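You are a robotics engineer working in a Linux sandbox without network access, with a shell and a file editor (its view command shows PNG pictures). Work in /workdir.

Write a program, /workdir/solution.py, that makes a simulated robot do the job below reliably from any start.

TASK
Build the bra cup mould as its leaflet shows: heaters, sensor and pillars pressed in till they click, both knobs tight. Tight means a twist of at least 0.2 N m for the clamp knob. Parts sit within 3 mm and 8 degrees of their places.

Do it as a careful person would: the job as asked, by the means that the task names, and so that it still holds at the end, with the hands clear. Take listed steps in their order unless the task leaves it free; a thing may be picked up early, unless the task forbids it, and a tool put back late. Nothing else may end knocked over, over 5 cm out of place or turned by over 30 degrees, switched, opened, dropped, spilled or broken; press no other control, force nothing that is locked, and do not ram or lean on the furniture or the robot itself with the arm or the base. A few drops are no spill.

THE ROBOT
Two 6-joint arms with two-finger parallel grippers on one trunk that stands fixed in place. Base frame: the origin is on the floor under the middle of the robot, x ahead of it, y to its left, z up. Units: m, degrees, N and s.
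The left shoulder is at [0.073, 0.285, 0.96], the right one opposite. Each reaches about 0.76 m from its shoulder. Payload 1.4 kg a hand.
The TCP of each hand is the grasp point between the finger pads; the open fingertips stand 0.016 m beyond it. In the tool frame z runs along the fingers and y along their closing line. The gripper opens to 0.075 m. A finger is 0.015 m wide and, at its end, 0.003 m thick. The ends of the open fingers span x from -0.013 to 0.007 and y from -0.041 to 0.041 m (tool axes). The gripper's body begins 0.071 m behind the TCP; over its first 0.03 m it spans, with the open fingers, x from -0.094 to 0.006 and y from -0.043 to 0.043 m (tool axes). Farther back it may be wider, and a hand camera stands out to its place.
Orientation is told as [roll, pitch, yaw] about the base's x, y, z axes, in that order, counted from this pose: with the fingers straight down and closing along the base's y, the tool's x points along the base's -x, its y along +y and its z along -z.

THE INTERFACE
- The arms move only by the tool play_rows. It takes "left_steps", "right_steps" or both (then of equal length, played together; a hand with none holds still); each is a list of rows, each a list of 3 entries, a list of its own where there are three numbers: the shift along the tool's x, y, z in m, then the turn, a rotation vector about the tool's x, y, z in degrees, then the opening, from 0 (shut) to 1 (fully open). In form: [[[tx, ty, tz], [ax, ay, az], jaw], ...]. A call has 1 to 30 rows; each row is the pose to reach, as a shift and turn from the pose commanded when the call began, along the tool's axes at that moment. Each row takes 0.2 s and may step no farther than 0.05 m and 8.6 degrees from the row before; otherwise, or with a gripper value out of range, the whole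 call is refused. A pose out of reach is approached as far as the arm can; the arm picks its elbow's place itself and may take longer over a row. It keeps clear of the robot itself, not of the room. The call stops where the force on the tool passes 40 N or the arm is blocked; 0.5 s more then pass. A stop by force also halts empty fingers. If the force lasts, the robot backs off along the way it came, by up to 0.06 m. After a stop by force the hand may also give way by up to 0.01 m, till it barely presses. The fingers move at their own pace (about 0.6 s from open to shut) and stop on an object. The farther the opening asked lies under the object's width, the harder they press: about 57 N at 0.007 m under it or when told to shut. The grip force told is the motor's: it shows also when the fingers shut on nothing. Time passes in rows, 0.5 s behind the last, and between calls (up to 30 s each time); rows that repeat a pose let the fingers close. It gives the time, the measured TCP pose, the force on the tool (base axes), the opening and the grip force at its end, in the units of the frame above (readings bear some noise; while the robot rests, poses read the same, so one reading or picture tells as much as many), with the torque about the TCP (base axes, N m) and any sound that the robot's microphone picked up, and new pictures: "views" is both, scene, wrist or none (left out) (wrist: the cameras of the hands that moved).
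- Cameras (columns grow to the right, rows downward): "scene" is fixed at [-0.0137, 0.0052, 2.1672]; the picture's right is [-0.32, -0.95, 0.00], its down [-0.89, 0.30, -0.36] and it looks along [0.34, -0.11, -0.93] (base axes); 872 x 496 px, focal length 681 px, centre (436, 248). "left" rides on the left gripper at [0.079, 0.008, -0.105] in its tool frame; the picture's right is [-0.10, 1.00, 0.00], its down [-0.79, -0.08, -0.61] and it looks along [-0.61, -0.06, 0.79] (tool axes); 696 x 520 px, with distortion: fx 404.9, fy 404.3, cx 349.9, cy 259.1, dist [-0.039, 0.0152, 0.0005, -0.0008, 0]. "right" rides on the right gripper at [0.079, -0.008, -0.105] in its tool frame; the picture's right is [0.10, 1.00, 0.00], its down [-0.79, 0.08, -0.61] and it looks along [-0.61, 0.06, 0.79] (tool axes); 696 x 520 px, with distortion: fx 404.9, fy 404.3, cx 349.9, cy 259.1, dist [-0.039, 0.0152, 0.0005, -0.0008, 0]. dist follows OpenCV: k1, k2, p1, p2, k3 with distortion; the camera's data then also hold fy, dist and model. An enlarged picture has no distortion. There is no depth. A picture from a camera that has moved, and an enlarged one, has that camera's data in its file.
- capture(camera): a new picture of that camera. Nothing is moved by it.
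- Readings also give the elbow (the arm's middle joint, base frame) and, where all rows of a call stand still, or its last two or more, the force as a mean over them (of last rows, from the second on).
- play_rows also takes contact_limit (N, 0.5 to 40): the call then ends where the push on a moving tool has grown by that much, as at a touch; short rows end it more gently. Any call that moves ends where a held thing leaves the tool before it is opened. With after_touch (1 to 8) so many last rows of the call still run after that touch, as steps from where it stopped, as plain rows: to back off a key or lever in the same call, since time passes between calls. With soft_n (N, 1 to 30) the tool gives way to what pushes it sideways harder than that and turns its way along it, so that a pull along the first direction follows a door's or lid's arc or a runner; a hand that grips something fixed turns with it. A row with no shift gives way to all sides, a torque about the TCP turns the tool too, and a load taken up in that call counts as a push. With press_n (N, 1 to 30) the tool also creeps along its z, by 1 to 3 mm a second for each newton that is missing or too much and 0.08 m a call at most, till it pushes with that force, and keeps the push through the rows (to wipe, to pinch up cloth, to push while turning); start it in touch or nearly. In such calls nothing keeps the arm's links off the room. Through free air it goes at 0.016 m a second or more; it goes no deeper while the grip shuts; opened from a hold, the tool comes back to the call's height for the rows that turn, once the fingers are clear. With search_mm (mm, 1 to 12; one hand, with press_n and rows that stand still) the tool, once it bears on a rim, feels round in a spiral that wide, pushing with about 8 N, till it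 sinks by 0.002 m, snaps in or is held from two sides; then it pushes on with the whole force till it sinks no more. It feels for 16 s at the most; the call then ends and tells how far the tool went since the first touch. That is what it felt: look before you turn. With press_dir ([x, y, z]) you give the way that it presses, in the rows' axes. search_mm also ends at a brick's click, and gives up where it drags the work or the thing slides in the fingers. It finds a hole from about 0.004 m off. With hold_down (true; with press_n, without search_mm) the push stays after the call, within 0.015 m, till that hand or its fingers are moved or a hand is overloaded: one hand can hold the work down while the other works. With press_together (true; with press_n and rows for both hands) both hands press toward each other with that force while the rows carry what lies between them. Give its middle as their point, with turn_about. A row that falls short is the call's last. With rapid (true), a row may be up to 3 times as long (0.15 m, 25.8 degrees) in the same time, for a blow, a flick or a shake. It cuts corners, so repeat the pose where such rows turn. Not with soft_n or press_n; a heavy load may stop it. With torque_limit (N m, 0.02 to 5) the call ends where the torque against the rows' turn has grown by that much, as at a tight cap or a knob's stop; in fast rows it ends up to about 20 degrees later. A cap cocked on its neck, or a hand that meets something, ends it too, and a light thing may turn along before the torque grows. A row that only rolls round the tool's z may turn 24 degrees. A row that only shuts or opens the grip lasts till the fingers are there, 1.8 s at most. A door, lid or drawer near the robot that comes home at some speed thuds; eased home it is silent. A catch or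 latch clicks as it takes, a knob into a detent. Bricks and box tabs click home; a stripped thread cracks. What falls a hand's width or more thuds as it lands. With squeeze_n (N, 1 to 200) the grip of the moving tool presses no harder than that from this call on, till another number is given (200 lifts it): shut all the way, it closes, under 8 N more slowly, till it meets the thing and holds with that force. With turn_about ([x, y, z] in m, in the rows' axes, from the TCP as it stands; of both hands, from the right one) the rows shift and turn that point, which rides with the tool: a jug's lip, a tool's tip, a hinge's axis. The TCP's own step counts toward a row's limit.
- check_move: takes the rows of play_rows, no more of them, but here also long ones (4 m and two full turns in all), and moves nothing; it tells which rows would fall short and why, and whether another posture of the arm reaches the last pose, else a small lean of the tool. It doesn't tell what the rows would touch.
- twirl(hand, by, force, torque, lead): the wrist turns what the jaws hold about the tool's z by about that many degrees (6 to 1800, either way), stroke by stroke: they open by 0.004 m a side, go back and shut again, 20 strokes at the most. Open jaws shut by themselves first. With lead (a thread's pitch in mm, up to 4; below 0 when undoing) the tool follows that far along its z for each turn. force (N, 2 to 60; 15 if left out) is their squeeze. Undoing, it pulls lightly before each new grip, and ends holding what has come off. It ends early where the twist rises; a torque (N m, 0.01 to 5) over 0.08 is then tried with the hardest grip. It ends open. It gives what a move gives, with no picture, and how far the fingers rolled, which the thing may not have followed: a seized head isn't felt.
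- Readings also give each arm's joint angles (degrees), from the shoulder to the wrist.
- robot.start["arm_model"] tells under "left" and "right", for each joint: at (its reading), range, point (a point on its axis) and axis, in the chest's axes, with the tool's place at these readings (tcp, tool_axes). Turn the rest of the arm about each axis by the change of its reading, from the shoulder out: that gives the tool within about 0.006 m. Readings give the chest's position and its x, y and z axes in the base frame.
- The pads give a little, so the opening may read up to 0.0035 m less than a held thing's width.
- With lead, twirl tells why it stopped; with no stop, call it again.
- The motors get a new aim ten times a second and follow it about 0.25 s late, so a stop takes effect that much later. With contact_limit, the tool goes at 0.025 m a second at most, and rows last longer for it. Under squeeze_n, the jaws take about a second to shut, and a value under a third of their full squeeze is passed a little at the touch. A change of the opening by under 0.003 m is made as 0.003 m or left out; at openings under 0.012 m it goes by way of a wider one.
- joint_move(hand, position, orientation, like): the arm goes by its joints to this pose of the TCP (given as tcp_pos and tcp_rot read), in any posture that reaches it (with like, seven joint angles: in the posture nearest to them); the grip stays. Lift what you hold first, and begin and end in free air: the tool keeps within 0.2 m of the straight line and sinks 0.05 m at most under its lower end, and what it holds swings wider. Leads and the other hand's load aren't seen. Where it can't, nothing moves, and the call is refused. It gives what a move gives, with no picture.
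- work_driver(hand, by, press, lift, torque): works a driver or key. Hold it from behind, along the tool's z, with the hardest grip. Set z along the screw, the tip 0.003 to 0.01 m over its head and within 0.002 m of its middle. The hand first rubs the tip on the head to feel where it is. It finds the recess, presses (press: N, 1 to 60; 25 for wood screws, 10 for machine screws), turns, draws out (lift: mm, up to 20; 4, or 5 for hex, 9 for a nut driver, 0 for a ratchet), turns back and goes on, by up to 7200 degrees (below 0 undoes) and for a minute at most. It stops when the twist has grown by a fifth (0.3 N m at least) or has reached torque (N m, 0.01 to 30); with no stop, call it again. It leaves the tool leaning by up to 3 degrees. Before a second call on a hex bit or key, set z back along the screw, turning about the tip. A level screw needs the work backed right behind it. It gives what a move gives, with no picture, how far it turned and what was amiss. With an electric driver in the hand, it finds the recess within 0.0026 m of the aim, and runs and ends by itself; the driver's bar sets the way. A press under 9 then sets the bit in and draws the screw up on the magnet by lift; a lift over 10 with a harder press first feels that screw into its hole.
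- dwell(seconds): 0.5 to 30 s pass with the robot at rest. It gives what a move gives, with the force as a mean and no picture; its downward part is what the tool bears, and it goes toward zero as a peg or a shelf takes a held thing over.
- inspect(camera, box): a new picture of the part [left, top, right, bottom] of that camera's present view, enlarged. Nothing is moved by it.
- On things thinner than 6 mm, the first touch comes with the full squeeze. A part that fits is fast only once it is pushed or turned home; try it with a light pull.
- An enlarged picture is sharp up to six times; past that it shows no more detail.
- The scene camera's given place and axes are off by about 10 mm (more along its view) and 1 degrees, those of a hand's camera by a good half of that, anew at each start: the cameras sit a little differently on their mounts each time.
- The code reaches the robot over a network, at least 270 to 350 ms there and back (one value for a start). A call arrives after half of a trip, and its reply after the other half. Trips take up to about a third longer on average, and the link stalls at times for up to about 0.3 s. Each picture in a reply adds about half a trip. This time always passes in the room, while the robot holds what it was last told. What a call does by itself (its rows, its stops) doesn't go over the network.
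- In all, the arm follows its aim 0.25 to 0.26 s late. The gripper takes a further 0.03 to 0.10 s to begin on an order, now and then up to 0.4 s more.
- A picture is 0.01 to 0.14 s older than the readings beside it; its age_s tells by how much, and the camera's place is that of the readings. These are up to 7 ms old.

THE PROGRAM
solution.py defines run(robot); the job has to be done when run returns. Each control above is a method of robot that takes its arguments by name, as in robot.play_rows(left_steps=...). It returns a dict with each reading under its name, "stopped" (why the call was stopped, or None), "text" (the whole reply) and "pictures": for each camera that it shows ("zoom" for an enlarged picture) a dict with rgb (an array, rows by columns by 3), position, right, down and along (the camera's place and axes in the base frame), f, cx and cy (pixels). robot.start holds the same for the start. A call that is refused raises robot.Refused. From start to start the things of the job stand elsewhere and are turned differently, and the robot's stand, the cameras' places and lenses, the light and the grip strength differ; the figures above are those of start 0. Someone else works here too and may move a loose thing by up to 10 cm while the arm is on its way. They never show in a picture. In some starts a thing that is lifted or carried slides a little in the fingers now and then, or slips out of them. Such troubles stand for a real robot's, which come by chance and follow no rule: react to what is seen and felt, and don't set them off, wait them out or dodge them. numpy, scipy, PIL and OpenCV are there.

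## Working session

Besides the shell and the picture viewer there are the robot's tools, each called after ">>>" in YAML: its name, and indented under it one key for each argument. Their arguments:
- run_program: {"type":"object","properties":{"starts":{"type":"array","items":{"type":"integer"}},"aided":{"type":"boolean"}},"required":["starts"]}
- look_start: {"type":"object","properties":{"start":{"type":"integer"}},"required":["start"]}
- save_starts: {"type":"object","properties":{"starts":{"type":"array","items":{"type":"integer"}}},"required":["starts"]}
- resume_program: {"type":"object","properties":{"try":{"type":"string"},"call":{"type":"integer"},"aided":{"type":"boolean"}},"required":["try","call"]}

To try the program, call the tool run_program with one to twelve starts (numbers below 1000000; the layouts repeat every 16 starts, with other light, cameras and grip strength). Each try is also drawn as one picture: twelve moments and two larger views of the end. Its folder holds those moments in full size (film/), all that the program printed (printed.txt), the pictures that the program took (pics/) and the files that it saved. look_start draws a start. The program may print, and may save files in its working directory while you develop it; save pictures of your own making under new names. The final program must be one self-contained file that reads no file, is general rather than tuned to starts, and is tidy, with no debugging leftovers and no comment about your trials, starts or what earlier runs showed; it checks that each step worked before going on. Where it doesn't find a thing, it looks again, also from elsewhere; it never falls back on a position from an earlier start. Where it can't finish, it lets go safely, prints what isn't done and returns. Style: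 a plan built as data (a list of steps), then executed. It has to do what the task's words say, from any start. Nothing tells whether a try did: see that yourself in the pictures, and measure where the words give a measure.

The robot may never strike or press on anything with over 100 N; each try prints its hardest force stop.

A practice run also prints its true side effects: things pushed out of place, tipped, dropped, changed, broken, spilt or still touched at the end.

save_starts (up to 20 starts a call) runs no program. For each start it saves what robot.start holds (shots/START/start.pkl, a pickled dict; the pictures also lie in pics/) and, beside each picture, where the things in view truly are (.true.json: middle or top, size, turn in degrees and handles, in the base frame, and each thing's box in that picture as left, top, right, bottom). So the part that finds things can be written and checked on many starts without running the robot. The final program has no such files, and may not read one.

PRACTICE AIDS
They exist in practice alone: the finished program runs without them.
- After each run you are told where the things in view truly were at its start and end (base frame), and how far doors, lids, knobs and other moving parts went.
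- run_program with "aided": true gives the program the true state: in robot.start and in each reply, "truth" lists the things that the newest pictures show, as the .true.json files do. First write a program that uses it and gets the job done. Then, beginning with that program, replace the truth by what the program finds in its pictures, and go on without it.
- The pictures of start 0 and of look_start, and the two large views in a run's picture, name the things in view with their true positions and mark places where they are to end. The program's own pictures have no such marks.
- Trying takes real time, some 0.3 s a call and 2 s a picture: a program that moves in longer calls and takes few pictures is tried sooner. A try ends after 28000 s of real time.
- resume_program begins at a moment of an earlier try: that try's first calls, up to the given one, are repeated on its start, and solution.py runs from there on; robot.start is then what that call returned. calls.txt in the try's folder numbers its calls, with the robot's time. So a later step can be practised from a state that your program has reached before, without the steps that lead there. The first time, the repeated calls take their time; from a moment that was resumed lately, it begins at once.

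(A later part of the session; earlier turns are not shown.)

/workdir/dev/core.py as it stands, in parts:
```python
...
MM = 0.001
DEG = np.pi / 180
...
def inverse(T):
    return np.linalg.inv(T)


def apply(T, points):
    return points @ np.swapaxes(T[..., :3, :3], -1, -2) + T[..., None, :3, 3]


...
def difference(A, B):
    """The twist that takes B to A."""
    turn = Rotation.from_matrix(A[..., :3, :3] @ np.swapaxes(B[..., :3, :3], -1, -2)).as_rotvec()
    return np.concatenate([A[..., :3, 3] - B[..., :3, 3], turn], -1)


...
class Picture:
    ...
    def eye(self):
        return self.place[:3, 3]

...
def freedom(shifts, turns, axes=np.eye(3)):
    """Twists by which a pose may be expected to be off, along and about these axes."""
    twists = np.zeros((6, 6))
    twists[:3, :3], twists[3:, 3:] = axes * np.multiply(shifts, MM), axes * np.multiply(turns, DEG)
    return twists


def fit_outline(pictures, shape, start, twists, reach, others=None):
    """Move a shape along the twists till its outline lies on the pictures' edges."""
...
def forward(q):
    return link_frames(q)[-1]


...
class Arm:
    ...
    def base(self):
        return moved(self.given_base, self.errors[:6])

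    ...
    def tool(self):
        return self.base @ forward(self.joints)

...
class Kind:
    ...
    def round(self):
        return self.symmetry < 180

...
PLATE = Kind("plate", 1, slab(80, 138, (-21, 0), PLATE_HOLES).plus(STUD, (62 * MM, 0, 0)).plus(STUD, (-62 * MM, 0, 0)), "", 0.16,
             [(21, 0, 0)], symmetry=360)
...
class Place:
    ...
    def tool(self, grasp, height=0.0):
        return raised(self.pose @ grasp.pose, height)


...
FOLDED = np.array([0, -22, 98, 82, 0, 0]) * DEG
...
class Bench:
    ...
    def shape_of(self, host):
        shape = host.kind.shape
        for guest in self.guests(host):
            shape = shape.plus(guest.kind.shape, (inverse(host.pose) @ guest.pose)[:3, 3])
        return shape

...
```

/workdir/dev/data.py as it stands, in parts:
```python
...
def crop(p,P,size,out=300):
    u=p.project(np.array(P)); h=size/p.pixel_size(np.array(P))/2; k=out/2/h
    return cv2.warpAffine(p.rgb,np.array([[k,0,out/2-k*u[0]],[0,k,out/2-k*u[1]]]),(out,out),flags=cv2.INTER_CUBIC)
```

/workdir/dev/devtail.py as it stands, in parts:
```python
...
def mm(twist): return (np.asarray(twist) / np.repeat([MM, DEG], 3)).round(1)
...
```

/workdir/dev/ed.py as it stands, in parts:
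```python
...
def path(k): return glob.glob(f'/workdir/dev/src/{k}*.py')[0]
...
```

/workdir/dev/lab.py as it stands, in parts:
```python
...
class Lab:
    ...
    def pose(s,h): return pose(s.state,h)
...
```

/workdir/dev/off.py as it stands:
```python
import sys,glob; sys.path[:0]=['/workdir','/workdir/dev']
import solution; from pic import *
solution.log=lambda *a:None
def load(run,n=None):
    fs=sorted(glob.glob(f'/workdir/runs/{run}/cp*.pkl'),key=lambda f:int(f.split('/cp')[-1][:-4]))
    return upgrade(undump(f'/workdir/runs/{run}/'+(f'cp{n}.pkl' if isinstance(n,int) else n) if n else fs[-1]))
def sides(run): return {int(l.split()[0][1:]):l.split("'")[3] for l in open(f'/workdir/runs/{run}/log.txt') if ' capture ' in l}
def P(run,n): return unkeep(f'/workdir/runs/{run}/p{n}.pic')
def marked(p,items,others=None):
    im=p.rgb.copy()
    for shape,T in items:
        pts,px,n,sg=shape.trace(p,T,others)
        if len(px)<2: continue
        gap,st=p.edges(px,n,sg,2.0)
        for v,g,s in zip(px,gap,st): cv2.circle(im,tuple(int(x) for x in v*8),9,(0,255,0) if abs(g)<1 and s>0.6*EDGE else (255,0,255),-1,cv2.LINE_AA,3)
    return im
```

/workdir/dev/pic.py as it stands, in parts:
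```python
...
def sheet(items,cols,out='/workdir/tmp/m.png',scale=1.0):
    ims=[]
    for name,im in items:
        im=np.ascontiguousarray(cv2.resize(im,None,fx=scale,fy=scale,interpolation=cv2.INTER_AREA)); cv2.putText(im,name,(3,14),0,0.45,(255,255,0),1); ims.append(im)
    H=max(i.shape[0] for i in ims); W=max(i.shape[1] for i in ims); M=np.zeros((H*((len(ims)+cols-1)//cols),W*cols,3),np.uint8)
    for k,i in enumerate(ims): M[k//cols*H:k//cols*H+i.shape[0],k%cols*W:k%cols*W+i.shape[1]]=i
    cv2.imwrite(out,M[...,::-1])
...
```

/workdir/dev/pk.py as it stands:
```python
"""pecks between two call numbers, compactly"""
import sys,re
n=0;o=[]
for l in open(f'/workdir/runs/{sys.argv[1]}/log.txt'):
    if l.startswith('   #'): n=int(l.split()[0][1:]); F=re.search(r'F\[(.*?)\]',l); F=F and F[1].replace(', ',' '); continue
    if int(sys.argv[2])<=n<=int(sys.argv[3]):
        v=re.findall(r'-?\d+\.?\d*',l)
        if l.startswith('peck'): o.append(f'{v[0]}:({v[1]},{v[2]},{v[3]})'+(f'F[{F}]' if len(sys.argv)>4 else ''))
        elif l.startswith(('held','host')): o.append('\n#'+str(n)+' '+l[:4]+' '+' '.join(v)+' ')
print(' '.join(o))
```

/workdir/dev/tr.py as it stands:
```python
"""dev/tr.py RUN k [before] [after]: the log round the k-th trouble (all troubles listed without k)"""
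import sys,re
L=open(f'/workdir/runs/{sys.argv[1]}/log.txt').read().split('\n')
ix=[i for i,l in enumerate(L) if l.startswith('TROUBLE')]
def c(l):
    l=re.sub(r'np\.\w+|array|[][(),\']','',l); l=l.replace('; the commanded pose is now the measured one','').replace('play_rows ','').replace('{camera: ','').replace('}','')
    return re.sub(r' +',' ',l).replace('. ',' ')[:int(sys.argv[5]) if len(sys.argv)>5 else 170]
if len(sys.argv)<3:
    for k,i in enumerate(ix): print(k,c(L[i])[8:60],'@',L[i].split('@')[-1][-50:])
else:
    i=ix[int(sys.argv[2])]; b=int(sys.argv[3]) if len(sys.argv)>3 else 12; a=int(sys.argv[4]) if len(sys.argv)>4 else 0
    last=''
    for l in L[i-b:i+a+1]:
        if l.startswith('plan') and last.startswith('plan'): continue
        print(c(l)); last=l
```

```bash
cd /workdir; for a in "4 250 340" "2 185 280" "0 865 970" "5 405 505" "4 660 770"; do set -- $a; echo "== $a"; python3 dev/sum.py 046_start$1 $(($2-12)) $3 | cut -c1-200; python3 dev/pk.py 046_start$1 $2 $3; done
```

```text
== 4 250 340
 !!238 the heater is not where it was 
#250 heater l tilt53 H1.0 h0.74 pecks 6 H1.0 h0.79 pecks 14 H1.0 h0.79 pecks 22 H1.0 h0.79 pecks 23 !!338 the heater does not find its seat  H1.0

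#255 held 1.0 22 2.5 -0.1 1.7 0. -0. 0.  
#255 host 0.74 437 -0.6 -1.4 -0.2 -0.1 0. 0.2  0:(1.4,1.2,-0.6) 1:(2.8,-3.4,0.2) 2:(-1.2,-0.8,-0.2) 3:(0.5,-1.6,0.4) 4:(-0.2,1.3,0.3) 5:(1.1,0.3,-1.) 6:(0.2,-0.5,-0.3) 
#279 held 1.0 18 0.4 -0.1 0.2 0. 0. -0.  
#279 host 0.79 414 -1.1 -0.8 -1. -0.1 0.1 -0.1  7:(-0.2,0.5,-0.2) 8:(2.2,-3.7,0.6) 9:(-1.6,0.2,-0.5) 10:(0.1,-1.,-0.) 11:(1.1,-0.9,0.1) 12:(-1.9,0.3,-0.) 13:(1.4,-1.1,-0.3) 14:(-2.1,2.,0.1) 
#306 held 1.0 18 0.4 -0.1 0.3 0. 0. -0.  
#306 host 0.79 409 0.1 -0.8 0.9 -0.1 -0.1 -0.1  15:(-3.,-1.8,-0.2) 16:(1.8,-1.5,0.1) 17:(-2.9,0.5,0.5) 18:(-0.7,-2.2,-0.7) 19:(1.3,2.5,-0.6) 20:(-3.3,2.5,0.1) 21:(2.9,-1.7,-0.5) 22:(-1.3,2.,0.4) 
#333 held 1.0 18 0.4 0. 0.3 0. 0. 0.  
#333 host 0.79 411 -0.1 0.4 -0.2 -0. -0.1 0.1  23:(-1.1,-0.8,-0.6) 
#340 held 1.0 18 0. -0. 0. 0. 0. 0. 
== 2 185 280
 H0.9 h0.65 pecks 0 put1.6 
#191 heater r tilt40 H0.65 h0.77 pecks 6 H0.63 h0.8 pecks 14 H0.62 h0.79 pecks 22 H0.62 h0.82 pecks 23 !!278 the heater does not find its seat  H0.62

#187 host 0.69 460 -1.4 1.8 0.5 -0.1 -0. 1.3  
#189 host 0.72 484 -0.3 0.8 -0.3 0.1 -0.1 0.1  
#195 held 0.65 108 1.4 0.6 1.5 -0.4 -0.9 0.3  
#195 host 0.77 261 -1.6 -0.8 -0.6 -0.3 0.3 -0.2  0:(-1.1,0.,0.2) 1:(-2.,1.7,-0.3) 2:(-2.6,0.5,0.5) 3:(-0.4,0.2,0.3) 4:(1.4,0.4,-0.4) 5:(0.9,-1.3,-1.2) 6:(-0.2,3.,-0.9) 
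#219 held 0.63 111 -0.2 0.2 -0.5 -0.3 0.4 0.2  
#219 host 0.8 259 0. -0.3 0.4 0. 0.1 -0.1  7:(-0.,0.2,-0.7) 8:(1.1,-1.8,-0.6) 9:(1.7,-1.9,-0.8) 10:(-0.1,-4.4,0.7) 11:(4.7,-4.1,-0.3) 12:(-0.5,1.1,0.2) 13:(1.3,-1.8,-0.1) 14:(-1.7,6.9,-0.7) 
#246 held 0.62 110 0. 0.1 -0.6 -0.2 0.8 0.1  
#246 host 0.79 265 0.3 0.2 -0.5 -0. 0.1 0.  15:(-3.4,0.3,1.) 16:(0.5,1.3,-0.2) 17:(-2.4,5.2,0.2) 18:(-0.,-3.7,0.4) 19:(2.1,-2.5,-0.8) 20:(-3.,-1.9,0.2) 21:(1.1,-2.2,-0.1) 22:(-0.4,4.7,-0.) 
#273 held 0.62 110 0.1 0. -0.8 -0. 1. 0.  
#273 host 0.82 274 0.5 -0.4 0.6 0.1 -0. 0.  23:(-3.7,0.6,-0.) 
#279 held 0.62 110 0.2 -0. -0.2 -0. 0.4 0. 
== 0 865 970
 H0.83 h0.76 pecks 0 p12 p18 p23 p27 put-1.7 snap
#873 pillar r tilt15 H0.77(9mm,21d) h0.77 H0.5 h0.74 pecks 6 H0.62 h0.72 pecks 14 H0.68 h0.71 pecks 22 H0.69 h0.74 pecks 23 !!966 the pillar does not find its seat  H0.68 H0.58 h0.72

#869 host 0.78 208 0.9 -1.4 -1.9 0. -0.1 -0.  
#871 host 0.85 210 -1.1 0.5 0.2 -0.3 0.3 -0.1  
#878 held 0.77 81 7.7 -0.3 -8.6 0.4 20.7 -0.2  
#878 host 0.77 571 -0.3 -0.4 0.2 0. 0.1 0.1  
#880 held 0.5 80 0.2 0.1 -0.7 -0.1 0.6 0.1  
#880 host 0.74 652 0.8 -2.1 0.1 0.1 -0.3 -0.1  0:(-0.,1.5,4.) 1:(1.4,-0.1,0.5) 2:(1.3,-1.9,0.6) 3:(1.8,-0.5,0.6) 4:(-2.2,-1.7,-3.6) 4:(-1.3,-0.7,-3.3) 5:(-0.3,-0.6,-0.7) 6:(0.5,0.3,-0.2) 
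#905 held 0.62 80 -0.5 -0.2 -0. 0.1 -0.3 -0.1  
#905 host 0.72 644 -0.2 1.9 -0.2 -0. -0.1 0.2  7:(-2.1,-0.3,0.3) 8:(-0.3,-0.4,-0.) 9:(0.6,1.1,0.7) 10:(-0.4,-1.6,-0.5) 11:(1.6,-0.2,0.6) 12:(-1.7,0.4,0.1) 13:(0.6,-1.4,0.1) 14:(0.4,2.,0.9) 
#932 held 0.68 80 -1. 0. 1.5 0.1 -1.6 -0.1  
#932 host 0.71 651 1.8 0.4 1.2 0. -0.3 0.  15:(-1.8,0.2,-2.1) 15:(-1.6,-0.9,-2.2) 16:(3.4,-1.2,-0.1) 17:(-1.7,2.,-0.9) 18:(-1.8,-3.3,-1.7) 19:(2.,1.8,-0.4) 20:(-2.8,0.6,-0.7) 21:(3.2,-2.5,0.4) 22:(-1.6,3.9,0.3) 
#960 held 0.69 82 1.5 -0. -1.2 -0. 1.6 0.  
#960 host 0.74 643 -2. -0.2 -0.8 0. 0.3 -0.1  23:(-1.4,-3.9,-4.3) 23:(-0.8,-2.4,-4.1) 
#967 held 0.68 80 -0.3 -0.2 -0.4 0.1 0.1 -0.  
#969 held 0.58 81 0. -0. -0.2 0.3 0.1 -0.2  
#969 host 0.72 100 1.1 1.9 0.3 0.3 -0.3 0.2 
== 5 405 505

#394 pillar r tilt15 H0.48 h0.81 pecks 0 put-1.1 snap
#413 pillar r tilt15 H0.74(10mm,6d) h0.74 pecks 6 H0.65 h0.77 pecks 14 H0.68 h0.76 pecks 22 H0.71 h0.74 pecks 23 !!502 the pillar does not find its seat  H0.71 H0.66 h0.77

#408 host 0.73 316 -0.3 0.5 0.4 -0.1 0.1 -0.1  
#410 host 0.75 327 0.3 0.5 -0.3 0. 0.1 0.1  
#418 held 0.74 84 -10. 1. 4.2 -0.4 -6.2 0.1  
#418 host 0.74 498 0.8 -0.5 0.4 -0.1 -0.1 -0.  0:(-0.,0.3,-3.5) 0:(-0.1,1.3,-3.5) 1:(1.7,2.4,-0.6) 2:(1.9,-0.9,-0.4) 3:(1.9,0.8,-1.) 4:(-0.2,-0.4,-0.8) 5:(1.2,-0.3,-0.9) 6:(1.4,-0.7,-0.8) 
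#443 held 0.65 83 -0.5 -0.3 -0.1 0.2 -0.1 -0.  
#443 host 0.77 578 -0.3 0.1 -0.4 -0. 0. -0.  7:(-1.9,-0.1,-0.7) 8:(0.1,0.5,-0.6) 9:(-0.7,0.1,-0.5) 10:(0.4,1.,-0.7) 11:(1.3,1.4,-0.8) 12:(-0.5,-0.1,-0.9) 13:(0.5,-2.5,-1.1) 14:(0.4,1.,-1.1) 
#470 held 0.68 82 -0.8 -0.1 -0.3 0.1 -0.1 -0.  
#470 host 0.76 580 0.2 0. -0.2 0.1 -0. -0.  15:(-1.5,-0.2,-0.3) 16:(1.6,0.2,-1.1) 17:(0.1,0.3,-0.9) 18:(-0.4,-0.8,-1.) 19:(2.8,1.9,-1.) 20:(-1.3,-0.2,-1.) 21:(-0.1,-3.4,-0.7) 22:(0.4,2.2,-1.4) 
#497 held 0.71 82 0.2 -0. -0.2 0. 0.4 -0.  
#497 host 0.74 568 -0.2 0.2 0.4 -0. -0. 0.  23:(-3.6,-2.9,-1.) 
#503 held 0.71 82 0.9 -0.1 -0.2 -0. 0.7 0.  
#505 held 0.66 80 1.4 0.4 -0.1 -0.3 1. 0.  
#505 host 0.77 200 1.4 -0. 2.1 -0. -0.1 0.3 
== 4 660 770

#653 die l tilt42 H0.47(4mm,6d) h0.82 !!658 an not be brought to its place as it is held  H0.49 H0.38 put0.7 
#676 die l tilt41 H0.43(8mm,4d) h0.82 pecks 6 H0.31(6mm,2d) h0.8 pecks 14 H0.35(6mm,2d) h0.82 pecks 22 H0.35(6mm,3d) h0.81 pecks 23 !!765 the die does not find its seat  H0.33(7mm,2d) H0.33(3mm,4d)

#660 held 0.49 229 1. 1.7 -1.3 -1.7 1.4 1.2  
#663 held 0.38 226 -0.3 0.8 1. 0.3 0.2 0.5  
#681 held 0.43 229 3.2 1.3 -7.8 -4.5 1. -0.7  
#681 host 0.82 436 -0.3 -0.5 0.4 0.1 -0. 0.  0:(-1.3,-1.3,-2.1) 0:(1.,-6.7,-3.2) 1:(0.5,0.3,0.1) 2:(1.1,0.7,-0.1) 3:(0.2,-1.5,0.) 4:(-1.9,2.2,0.5) 5:(-1.2,-0.2,-0.4) 6:(-0.2,0.2,-0.) 
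#706 held 0.31 224 1.9 -2.4 -5.6 -1. 0.8 -2.2  
#706 host 0.8 434 0.3 0.6 -0.2 0.2 0. -0.  7:(-0.2,-1.2,0.) 8:(0.2,-1.5,-1.) 9:(3.1,1.9,-0.2) 10:(1.2,-1.7,-1.6) 11:(0.3,1.,0.2) 12:(1.5,0.4,0.2) 13:(0.7,-1.8,-0.5) 14:(1.4,0.7,0.3) 
#733 held 0.35 223 2.4 -2.1 -6.4 -1.3 1.3 -2.2  
#733 host 0.82 430 0.6 1.4 0.3 0. 0. 0.1  15:(-3.2,-0.2,1.9) 16:(0.2,-2.1,-0.4) 17:(-2.3,-1.5,-0.2) 18:(0.4,0.6,0.6) 19:(-0.8,1.6,1.3) 20:(-3.3,0.2,-0.) 21:(-0.3,-0.5,-1.5) 22:(2.7,0.9,0.4) 
#760 held 0.35 221 1.4 -3.4 -6. -0.6 0.3 -2.9  
#760 host 0.81 418 0.2 -0.9 -0.2 0.1 -0.2 -0.2  23:(-0.7,-0.,0.6) 
#767 held 0.33 225 2.9 -1.7 -6.7 -1.4 1.8 -2.  
#770 held 0.33 227 2.8 2.7 -2.7 -3.6 1.3 1.5 
```

```bash
cd /workdir; cat > dev/vs.py <<'EOF'
"""dev/vs.py cols scale S:n ... : pictures of batch BATCH (env, default 046), optional crop x0,y0,x1,y1 via env CROP"""
import sys,os; sys.path[:0]=['/workdir/dev']
from off import *
b=os.environ.get('BATCH','046'); crop=[int(v) for v in os.environ.get('CROP','0,0,696,520').split(',')]
sheet([(a,np.ascontiguousarray(P(f'{b}_start{a.split(":")[0]}',int(a.split(':')[1])).rgb[crop[1]:crop[3],crop[0]:crop[2]])) for a in sys.argv[3:]],int(sys.argv[1]),scale=float(sys.argv[2]))
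EOF
CROP=170,130,530,520 python3 dev/vs.py 4 1.1 4:255 4:306 2:195 2:246 0:878 0:905 5:418 5:470
```

```text
(no output)
```

View /workdir/tmp/m.png

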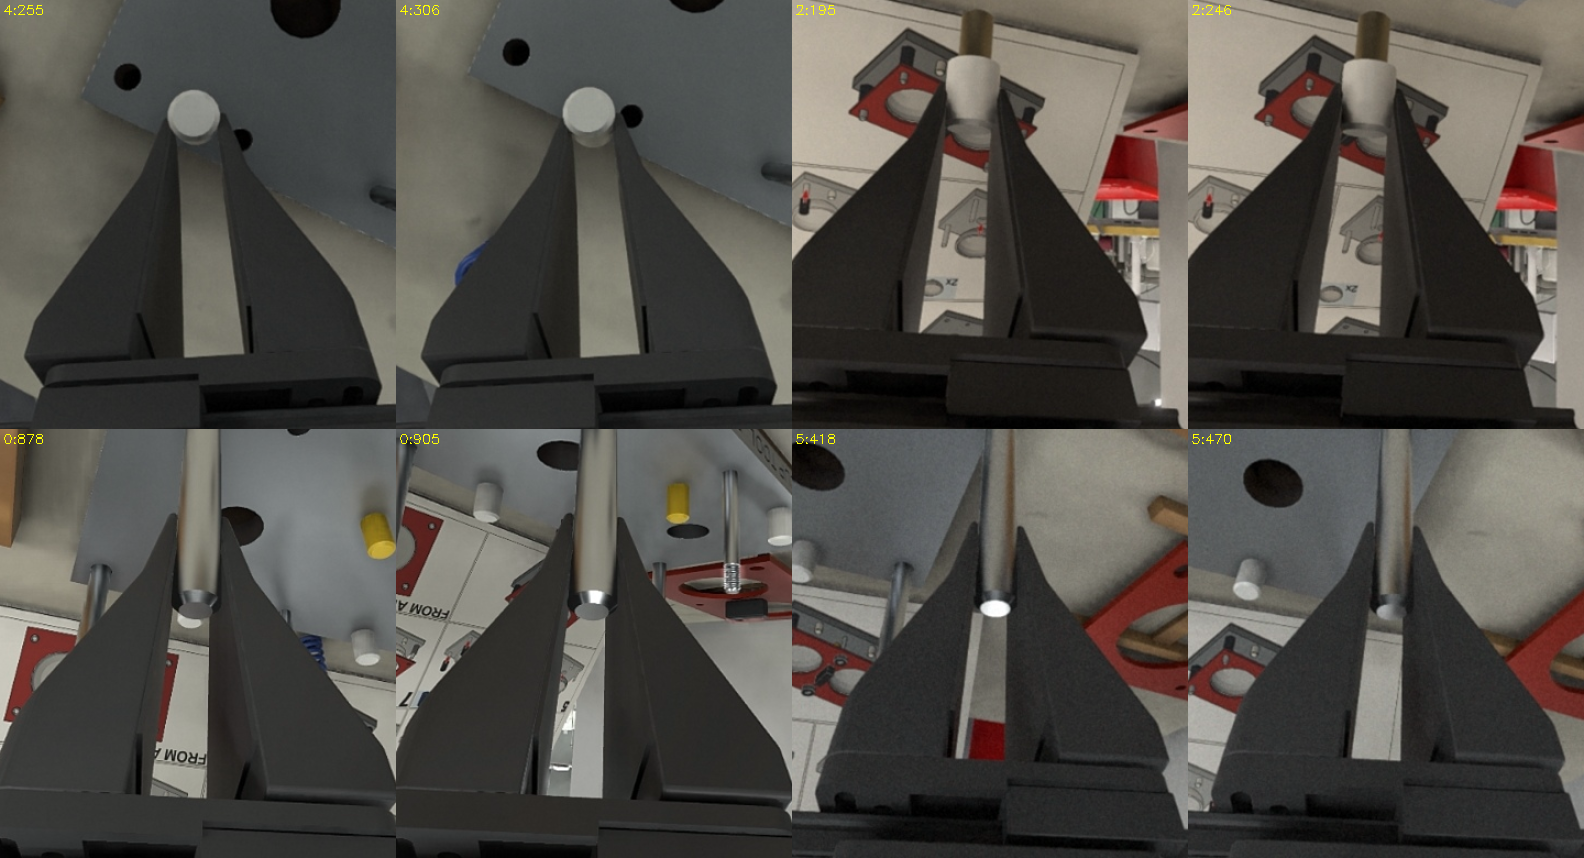

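```bash
cd /workdir; cat > dev/hov.py <<'EOF'
"""dev/hov.py scale S:end:n ... overlay of the held model (from end{end}.pkl) and the plate on picture n"""
import sys,os; sys.path[:0]=['/workdir/dev']
from off import *
b=os.environ.get('BATCH','046'); crop=[int(v) for v in os.environ.get('CROP','0,0,696,520').split(',')]
ims=[]
for a in sys.argv[3:]:
    s,e,n=a.split(':'); run=f'{b}_start{s}'; B=load(run,f'end{e}.pkl'); p=P(run,int(n))
    arm=next(x for x in B.arms if x.held); tool=p.place@inverse(arm.mount); T=tool@inverse(arm.grasp.pose)
    fit=fit_outline([p],B.shape_of(B.mould),B.mould.pose,freedom([3,3,1.5],[.2,.2,.8]),6*MM)
    im=marked(p,[(arm.held.kind.shape,T),(PLATE.shape,fit.pose)])
    print(a,'axis',T[:3,2].round(3),'tip',(apply(inverse(fit.pose),T[None,:3,3])[0]/MM).round(1), 'grasp',mm(difference(inverse(arm.grasp.pose),np.eye(4))),'w',arm.grasp.width)
    ims.append((a,np.ascontiguousarray(im[crop[1]:crop[3],crop[0]:crop[2]])))
sheet(ims,int(sys.argv[1]),scale=float(sys.argv[2]))
EOF
CROP=200,0,500,360 python3 dev/hov.py 3 1.7 4:338:333 2:278:273 0:966:960 5:502:497 5:640:635 4:765:760
```

```text
4:338:333 axis [0.   0.01 1.  ] tip [-73.   73.9  22.8] grasp [-10.5  -0.3  36.2   0.  143.1   0. ] w 0.0144
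2:278:273 axis [0.03 0.01 1.  ] tip [58.9 76.  21.2] grasp [  19.9    0.9   31.8    0.5 -138.6    1.3] w 0.0143
0:966:960 axis [0.01 0.02 1.  ] tip [ -69.5 -114.5   25.4] grasp [  26.7   -0.3   57.2   -0.2 -144.2   -0.6] w 0.0107
5:502:497 axis [ 0. -0.  1.] tip [-57.4 110.8  25.1] grasp [   7.4    0.7   69.7   -0.  -170.8    0.1] w 0.0108
5:640:635 axis [0. 0. 1.] tip [-72.7 111.2  23.7] grasp [-15.3   0.2  66.9  -0.  165.    0. ] w 0.0108
4:765:760 axis [ 0.01 -0.02  1.  ] tip [ -1.7 -58.5  18.3] grasp [  36.2   38.9   48.7   -4.4 -139.8  -12.2] w 0.0063
```

View /workdir/tmp/m.png

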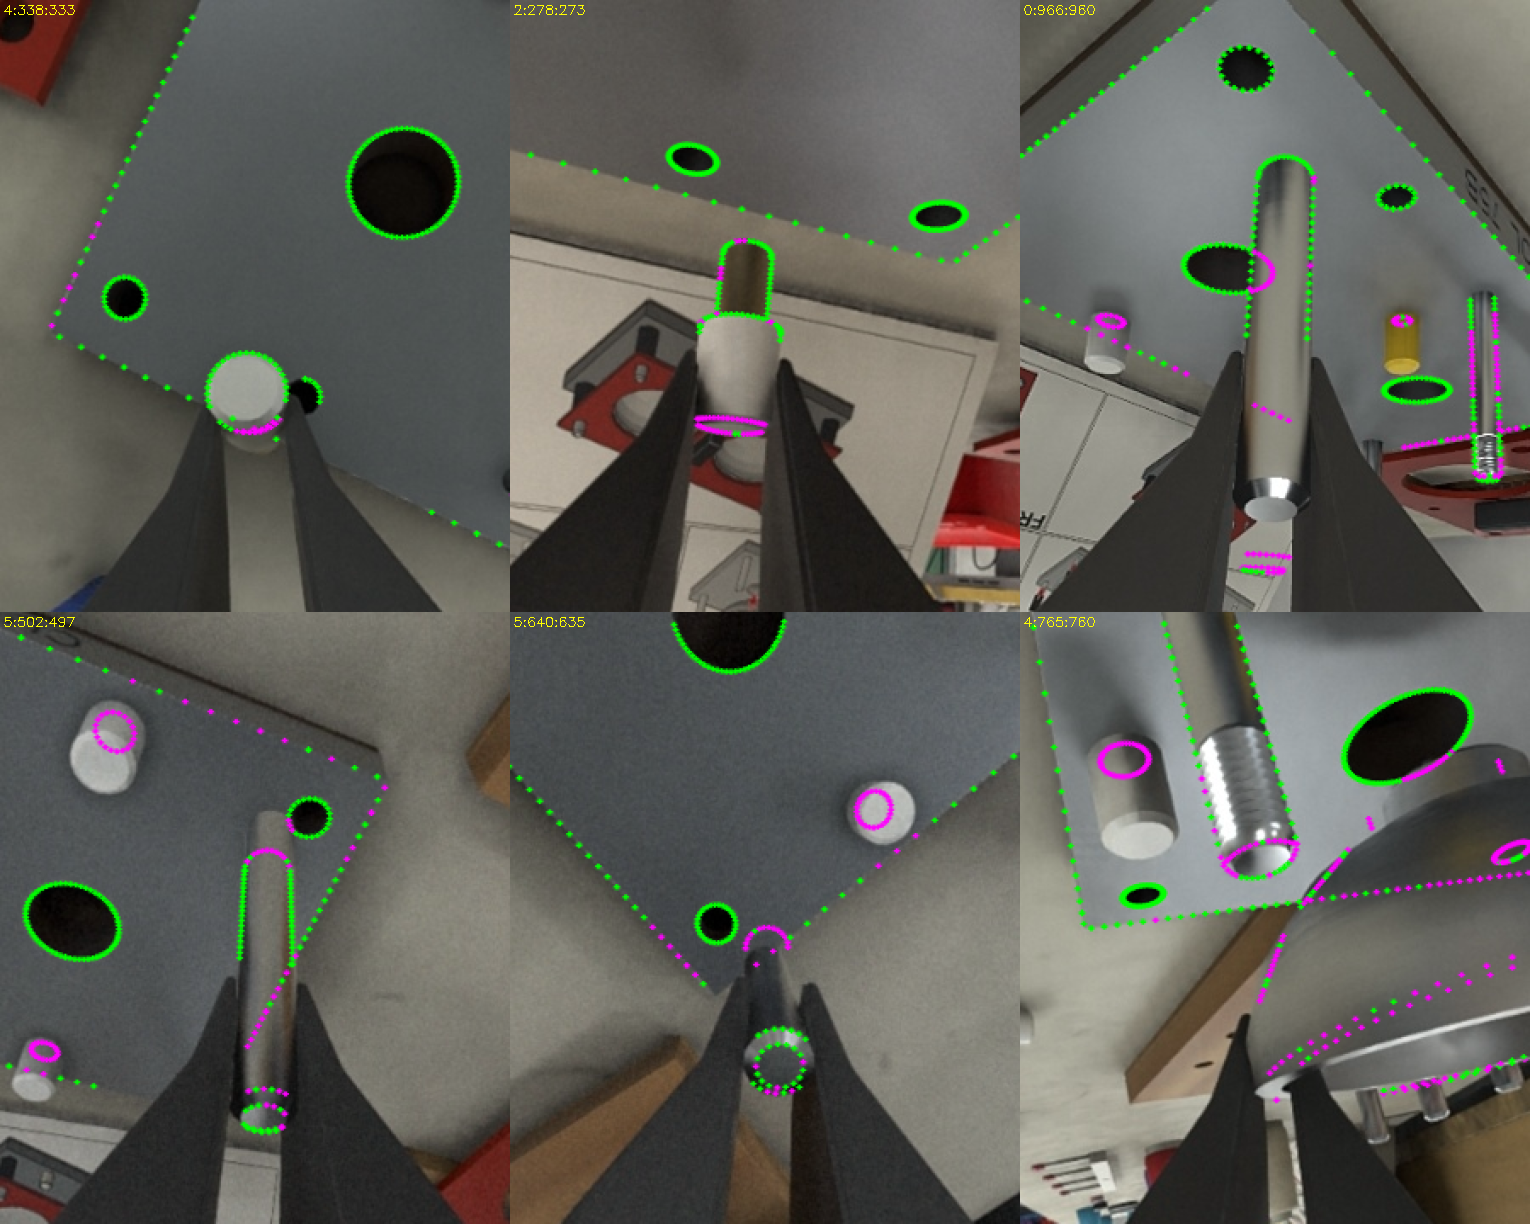

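```bash
cd /workdir; ls runs/046_start6 | grep -v -E "^(p[0-9]|cp|end)" ; for s in 0 1 2 4 5 6 13; do grep STEP runs/046_start$s/log.txt | tail -1; done; grep STEP runs/046_start6/log.txt | awk '{printf "%s ", $(NF-4)"/"$(NF-2)}'; echo; cat > tmp/t1.py <<'EOF'
import sys; sys.path[:0]=['/workdir/dev']
from off import *
for s in (0,1,2,4,5,6,13):
    B=load(f'046_start{s}')
    for arm in B.arms:
        cam=arm.base@forward(FOLDED)@arm.mount
        d=B.mould.pose[:3,3]-cam[:3,3]
        print(s,arm.side,'cam',cam[:3,3].round(2),'axis',cam[:3,2].round(2),'tcp',(arm.base@forward(FOLDED))[:3,3].round(2),'plate',B.mould.pose[:2,3].round(2),'dist',np.linalg.norm(d).round(2),'bear',(np.arctan2(d[1],d[0])/DEG).round(),'elev',(np.arcsin(-d[2]/np.linalg.norm(d))/DEG).round())
EOF
python3 tmp/t1.py; grep -l inspect runs/0*/log.txt | head; grep -n "inspect\|look(.*\[" dev/exp*.py dev/lab.py | head -5
```

```text
calls.txt
film
film.png
log.txt
pics
printed.txt
solution.py
STEP fit spring 4 of 4 1231 cpu 318 wall 5382
STEP fit frame 1 of 1 1029 cpu 260 wall 4404
STEP fit frame 1 of 1 1173 cpu 164 wall 4802
STEP fit knob 1 of 2 1193 cpu 204 wall 4867
STEP fit knob 1 of 2 1204 cpu 209 wall 4729
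STEP take the hands clear 952 cpu 175 wall 4565
STEP take the hands clear 1011 cpu 149 wall 5195
0/1 61/9 169/83 169/84 210/92 254/104 296/110 337/115 410/122 438/123 460/124 480/125 502/126 523/128 547/132 570/134 596/136 618/138 638/140 732/166 952/175 
0 right cam [ 0.15 -0.31  1.14] axis [ 0.87  0.05 -0.49] tcp [ 0.25 -0.3   1.08] plate [ 0.48 -0.18] dist 0.52 bear 21.0 elev 47.0
0 left cam [0.12 0.31 1.15] axis [ 0.87 -0.06 -0.49] tcp [0.23 0.3  1.08] plate [ 0.48 -0.18] dist 0.72 bear -53.0 elev 33.0
1 right cam [ 0.14 -0.3   1.14] axis [ 0.87  0.06 -0.49] tcp [ 0.25 -0.3   1.08] plate [0.51 0.02] dist 0.63 bear 41.0 elev 38.0
1 left cam [0.12 0.3  1.15] axis [ 0.87 -0.05 -0.5 ] tcp [0.24 0.29 1.09] plate [0.51 0.02] dist 0.62 bear -35.0 elev 40.0
2 right cam [ 0.14 -0.3   1.15] axis [ 0.87  0.06 -0.5 ] tcp [ 0.25 -0.3   1.08] plate [ 0.59 -0.13] dist 0.61 bear 21.0 elev 39.0
2 left cam [0.13 0.31 1.15] axis [ 0.87 -0.06 -0.5 ] tcp [0.25 0.31 1.08] plate [ 0.59 -0.13] dist 0.75 bear -44.0 elev 32.0
4 right cam [ 0.14 -0.31  1.15] axis [ 0.86  0.06 -0.51] tcp [ 0.25 -0.3   1.08] plate [ 0.59 -0.03] dist 0.66 bear 32.0 elev 37.0
4 left cam [0.12 0.3  1.15] axis [ 0.86 -0.05 -0.5 ] tcp [0.24 0.3  1.08] plate [ 0.59 -0.03] dist 0.69 bear -36.0 elev 34.0
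5 right cam [ 0.14 -0.31  1.15] axis [ 0.87  0.06 -0.49] tcp [ 0.25 -0.3   1.08] plate [ 0.48 -0.19] dist 0.53 bear 20.0 elev 47.0
5 left cam [0.13 0.31 1.16] axis [ 0.87 -0.06 -0.49] tcp [0.24 0.3  1.08] plate [ 0.48 -0.19] dist 0.72 bear -55.0 elev 33.0
6 right cam [ 0.14 -0.31  1.15] axis [ 0.87  0.06 -0.5 ] tcp [ 0.25 -0.3   1.08] plate [ 0.44 -0.04] dist 0.56 bear 42.0 elev 44.0
6 left cam [0.14 0.3  1.15] axis [ 0.87 -0.07 -0.49] tcp [0.25 0.3  1.08] plate [ 0.44 -0.04] dist 0.6 bear -49.0 elev 41.0
13 right cam [ 0.14 -0.3   1.15] axis [ 0.87  0.05 -0.49] tcp [ 0.25 -0.3   1.08] plate [ 0.42 -0.08] dist 0.53 bear 38.0 elev 47.0
13 left cam [0.09 0.31 1.15] axis [ 0.87 -0.06 -0.49] tcp [0.21 0.3  1.08] plate [ 0.42 -0.08] dist 0.64 bear -50.0 elev 38.0
runs/012_start13/log.txt
runs/014_start13/log.txt
runs/015_start13/log.txt
dev/exp2.py:5:    return B.look(a, [u[0] - w, u[1] - h, u[0] + w, u[1] + h])
dev/exp4.py:14:    pic = B.look(R); pf = fit_outline([pic], PLATE, B.plate, freedom([2, 2, 1], [.3, .3, .5]), 3 * MM, PS.solids.at(R.tool @ H)); log('plate', mm(difference(pf.pose, B.plate)), pf.support)
dev/exp5.py:16:        pic = B.look(R); pf = fit_outline([pic], PLATE, B.plate, freedom([2, 2, 1], [.3, .3, .5]), 3 * MM, PS.solids.at(R.tool @ H)); log('plate', mm(difference(pf.pose, B.plate)), pf.support)
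dev/exp_survey.py:24:    for b in tiles(robot.start['pictures']['scene']): L.call('inspect',camera='scene',box=[float(v) for v in b])
dev/lab.py:38:        return s.call('inspect',camera=cam,box=[u[0]-w,u[1]-hh,u[0]+w,u[1]+hh])
```

```bash
cd /workdir; python3 dev/tr.py 046_start5 9 14 4 260; echo; python3 dev/tr.py 046_start5 21 8 0 260; echo;  python3 dev/tr.py 046_start5 22 6 0 260; echo; python3 dev/tr.py 046_start1 21 14 0 260
```

```text
 #789 t1583.7 r n1 p0.4896 -0.1653 0.807 F-1.4 -0.6 -1.3 w0.0075 g55.2 
 #790 t1584.9 r n1 p0.4907 -0.1652 0.8076 F-1.1 -0.1 -0.5 w0.0275 g0.0 
 #791 t1587.1 r n7 p0.482 -0.1762 0.8598 F0.6 0.7 -1.1 w0.0275 g0.0 
 #792 capture right
host plate 0.73 636 -0 0.3 -0.2 -0 -0 0 
sits die 0.95 187 -0.4 -0.5 -1.4 0.1
CHECKPOINT 792
STEP fit die 2 of 2 792 cpu 127 wall 3097
plan die 4.3 24 0r7:1.2 1r7:0.6
 #793 t1594.0 r n24 p0.3468 0.1588 0.9202 F0.3 -0.4 0.4 w0.075 g0.1 
 #794 t1595.5 r n3 p0.3113 0.1953 0.9258 F-1.6 -3.4 -0.4 w0.075 g0.0 
 #795 capture right
recheck die 0.67 0.68 240 0.3 -4.3 -1.9 7 0.3 -8.5
 #796 t1601.2 r n11 p0.3072 0.2169 0.9013 F-0.2 -2.1 -0.2 w0.0275 g0.1 right hand out of reach approached as far as the arm can: row 7 row 7: the arm would meet the other arm; short by 0.011 m and 8.0 degrees
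TROUBLE 796 fit die 2 of 2 : the right arm finds no free way @ fit_part>move>carry>approach>travel>steer
 #797 t1602.3 r n1 p0.3072 0.217 0.9014 F-0.9 -1.9 0.1 w0.0275 g0.1 right hand out of reach approached as far as the arm can: row 1 row 1: the arm would meet the other arm; short by 0.004 m and 0.0 degrees
TROUBLE 797 fit die 2 of 2 : the right arm was stopped: out of reach @ recover>free_hands>withdraw>relax>send
 #798 t1603.4 r n1 p0.3072 0.217 0.9014 F-0.3 -3.0 0.3 w0.0275 g0.1 right hand out of reach approached as far as the arm can: row 1 row 1: the arm would meet the other arm; short by 0.004 m and 0.0 degrees
TROUBLE 798 fit die 2 of 2 : the right arm was stopped: out of reach @ recover>free_hands>withdraw>relax>send

 #1095 t2248.1 l n25 p0.5367 0.2437 0.8249 F-1.5 -0.5 1.0 w0.062 g0.0 
 #1096 capture left
recheck frame 0.77 0.85 363 0.1 -0.6 -1.4 -0.1 -0 -0.1
 #1097 t2250.5 l n3 p0.5493 0.2285 0.7998 F-1.4 0.0 0.7 w0.062 g0.0 
 #1098 t2252.4 l n5 p0.5626 0.2165 0.7811 F-1.6 0.2 0.0 w0.062 g0.1 
seize frame left miss -1.4 -1 0.3 -0.2 -0.4 0.2 tilt 40
 #1099 t2254.1 l n1 p0.565 0.216 0.7815 F-3.5 0.5 0.3 w0.0477 g55.0 
 #1100 t2255.9 l n5 p0.5641 0.2186 0.799 F0.4 -0.1 -4.7 w0.0477 g54.8 
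TROUBLE 1100 fit frame 1 of 1 : the left arm finds no free way @ fit_part>move>carry>put>bring>travel>steer

 #1161 t2376.0 l n5 p0.6196 0.1892 0.7799 F-3.9 1.1 1.0 w0.0618 g0.1 
seize frame left miss -0.4 -0.5 -0.5 -0 0.3 0.2 tilt 46
 #1162 t2377.7 l n1 p0.6199 0.1893 0.7802 F-2.9 0.7 1.7 w0.0477 g54.9 
 #1163 t2379.6 l n5 p0.6172 0.1886 0.7999 F-0.5 0.6 -5.9 w0.0477 g55.2 
 #1164 t2389.6 l n30 p0.4448 -0.1523 0.915 F-1.0 0.4 -4.1 w0.0477 g54.7 
 #1165 t2392.4 l n12 p0.3033 -0.3128 0.8609 F-4.5 6.7 -5.3 w0.0477 g55.2 left hand out of reach approached as far as the arm can: row 10 row 10: the arm would meet the other arm; short by 0.01 m and 1.0 degrees
TROUBLE 1165 fit frame 1 of 1 : the left arm was stopped: out of reach @ fit_part>move>carry>put>bring>travel>steer>follow>send

 #1016 t2419.7 l n17 p0.4229 -0.1527 0.8284 F-1.0 1.7 1.0 w0.0358 g0.3 
 #1017 capture left
recheck spring 0.4 0.32 157 -0.4 0.5 -1.1 -0 0.2 2.2
TROUBLE 1017 fit spring 1 of 4 : the spring is not where it was @ fit_part>move>carry>approach
 #1018 t2422.3 r n1 p0.2588 -0.2939 1.0873 F0.6 0.5 1.1 w0.075 g0.0 
 #1019 t2423.4 l n1 p0.4229 -0.1538 0.8293 F1.1 -0.8 -0.2 w0.0358 g0.0 
 #1020 t2427.8 l n16 p0.3135 -0.0542 0.9753 F1.7 -1.7 0.6 w0.0748 g0.0 
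 #1021 capture left
 #1022 t2431.7 l n8 p0.3977 -0.0412 0.9146 F0.4 1.4 0.5 w0.0748 g0.0 
 #1023 capture left
plan spring 6.8 12 0r6:0.5 1r6:3.7
 #1024 t2437.3 l n15 p0.403 -0.1217 0.8697 F-2.1 4.3 -0.1 w0.0748 g0.1 
 #1025 t2439.9 l n10 p0.3891 -0.1783 0.8863 F0.0 2.7 -1.0 w0.0748 g0.1 left hand out of reach approached as far as the arm can: row 8 row 8: the arm would meet the other arm; short by 0.008 m and 5.0 degrees
TROUBLE 1025 fit spring 1 of 4 : the left arm refused a move: it found no way there; nothing moved @ fit_part>move>carry>approach>view>travel>steer>resync>call
```

```bash
cd /workdir; for s in 0 1 2 4 5 6 13; do echo "== $s"; python3 dev/sum.py 046_start$s | grep -E "snap|pressed" | awk '{o=$1" "$2" "$4; for(i=5;i<=NF;i++) if($i ~ /^p[0-9]/) l=$i; o=o" "l; l=""; n=index($0,"put"); print o, substr($0,n,110)}' | sed 's/| sits[^|]*//g' | paste -sd';' | sed 's/  */ /g'; done; grep -n "^pressed" runs/046_start2/log.txt; ls runs/046_start6/pics | head -5; ls runs/046_start6/pics | wc -l; python3 -c "
import json;d=json.load(open('/workdir/shots/3/pics/000_scene.true.json'));print(json.dumps(d)[:1500])"
```

```text
== 0
#295 heater tilt53 p23 put1.0 snap;#343 heater tilt0 p27 put1.7 snap;#369 heater tilt32 p36 put4.6 | pressed heater True -0.3 -0.4 -0.3 !!404 the he;#789 sensor tilt53 p12 put-2.2 snap;#812 pillar tilt15 put-3.7 snap;#831 pillar tilt16 put-1.3 snap;#850 pillar tilt15 p27 put-1.7 snap
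== 1
#611 sensor tilt53 p18 put-0.3 snap
== 2
#352 heater tilt40 p27 put-6.8 snap;#406 heater tilt32 p23 put0.6 snap;#448 heater tilt34 p23 put1.5 snap;#492 heater tilt53 p23 put-0.1 snap;#514 sensor tilt34 p23 put-1.3 snap;#567 pillar tilt50 p24 put-2.6 | pressed pillar True -0.8 6.1 -22.7;#612 pillar tilt40 p24 put0.8 | pressed pillar True -59.8 -4.1 -68;#649 pillar tilt50 p23 put-1.0 snap;#671 pillar tilt50 p27 put-0.8 snap
== 4
#172 heater tilt34 p23 put-0.8 snap;#199 heater tilt45 p23 put0.4 snap;#357 heater tilt53 p23 put-1.5 snap !!376 no grasp takes a die to its place !!378 no grasp takes a die to its place !!380 no grasp ;#418 sensor tilt34 p23 put0.4 snap
== 5
#138 heater tilt53 p18 put-1.7 snap;#206 heater tilt53 p30 put4.2 | pressed heater True 2.7 -0.9 -1.6 ;#261 heater tilt32 p23 put0.0 snap;#303 heater tilt45 p23 put-1.0 snap;#344 sensor tilt34 p12 put-1.2 snap;#369 pillar tilt15 put-2.7 snap;#394 pillar tilt15 put-1.1 snap;#687 pillar tilt0 put-1.3 snap
== 6
#195 heater tilt53 p18 put1.0 snap;#237 heater tilt34 p23 put0.1 snap;#279 heater tilt45 p27 put1.1 snap;#320 heater tilt53 p27 put1.0 snap;#360 sensor tilt53 p23 put-1.7 snap;#419 pillar tilt30 p18 put-3.9 snap;#444 pillar tilt15 p27 put-2.9 snap;#467 pillar tilt0 put-2.6 snap;#486 pillar tilt0 p23 put-3.9 snap
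== 13
#168 heater tilt53 p30 put1.5 | pressed heater True -0.2 2. -0.3 -;#233 heater tilt34 p27 put0.0 snap;#289 heater tilt32 p30 put3.7 | pressed heater ;#350 heater tilt53 p23 put-1.7 snap;#394 sensor tilt53 p23 put-1.4 snap;#419 pillar tilt15 p27 put-4.2 snap;#500 pillar tilt0 put-2.9 snap;#527 pillar tilt0 p27 put-1.3 snap
853:pressed pillar True [ -0.8   6.1 -22.7   1.4   1.3   1.1]
919:pressed pillar True [-59.8  -4.1 -68.8  -1.3  14.8   0.1]
000_left.json
000_left.png
000_right.json
000_right.png
000_scene.json
332
{"time_s": 0.0, "things": [{"name": "die spring", "centre": [0.426, -0.501, 0.763], "size": [0.021, 0.02, 0.046], "yaw": 33.0, "tilt": 0, "foot_top_z": [0.74, 0.786]}, {"name": "die spring", "centre": [0.356, -0.33, 0.763], "size": [0.021, 0.02, 0.046], "yaw": 55.0, "tilt": 0, "foot_top_z": [0.74, 0.786]}, {"name": "die spring", "centre": [0.696, -0.52, 0.763], "size": [0.021, 0.02, 0.046], "yaw": -4.0, "tilt": 0, "foot_top_z": [0.74, 0.786], "box": [442, 141, 450, 162]}, {"name": "die spring", "centre": [0.383, -0.251, 0.763], "size": [0.021, 0.02, 0.046], "yaw": 96.0, "tilt": 0, "foot_top_z": [0.74, 0.786], "box": [539, 222, 551, 247]}, {"name": "cup die", "centre": [0.327, 0.232, 0.78], "size": [0.104, 0.101, 0.056], "yaw": -92.0, "tilt": 0, "foot_top_z": [0.752, 0.808], "box": [451, 368, 531, 437]}, {"name": "cup die", "centre": [0.323, 0.092, 0.78], "size": [0.104, 0.101, 0.056], "yaw": -92.0, "tilt": 0, "foot_top_z": [0.752, 0.808], "box": [489, 310, 561, 367]}, {"name": "clamp frame", "centre": [0.591, 0.331, 0.766], "size": [0.276, 0.16, 0.028], "yaw": -21.0, "tilt": 0, "foot_top_z": [0.752, 0.78], "box": [257, 342, 393, 496]}, {"name": "guide pillar", "centre": [0.58, -0.285, 0.787], "size": [0.012, 0.012, 0.085], "yaw": -90.0, "tilt": 0, "foot_top_z":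 [0.745, 0.83], "box": [452, 176, 458, 209]}, {"name": "guide pillar", "centre": [0.58, -0.335, 0.787], "size": [0.012, 0.012, 0.085], "yaw": -90.0, "tilt": 0, "foot_top_z": [0.745, 0.83], "box": [461, 166, 467, 198]}, 
```

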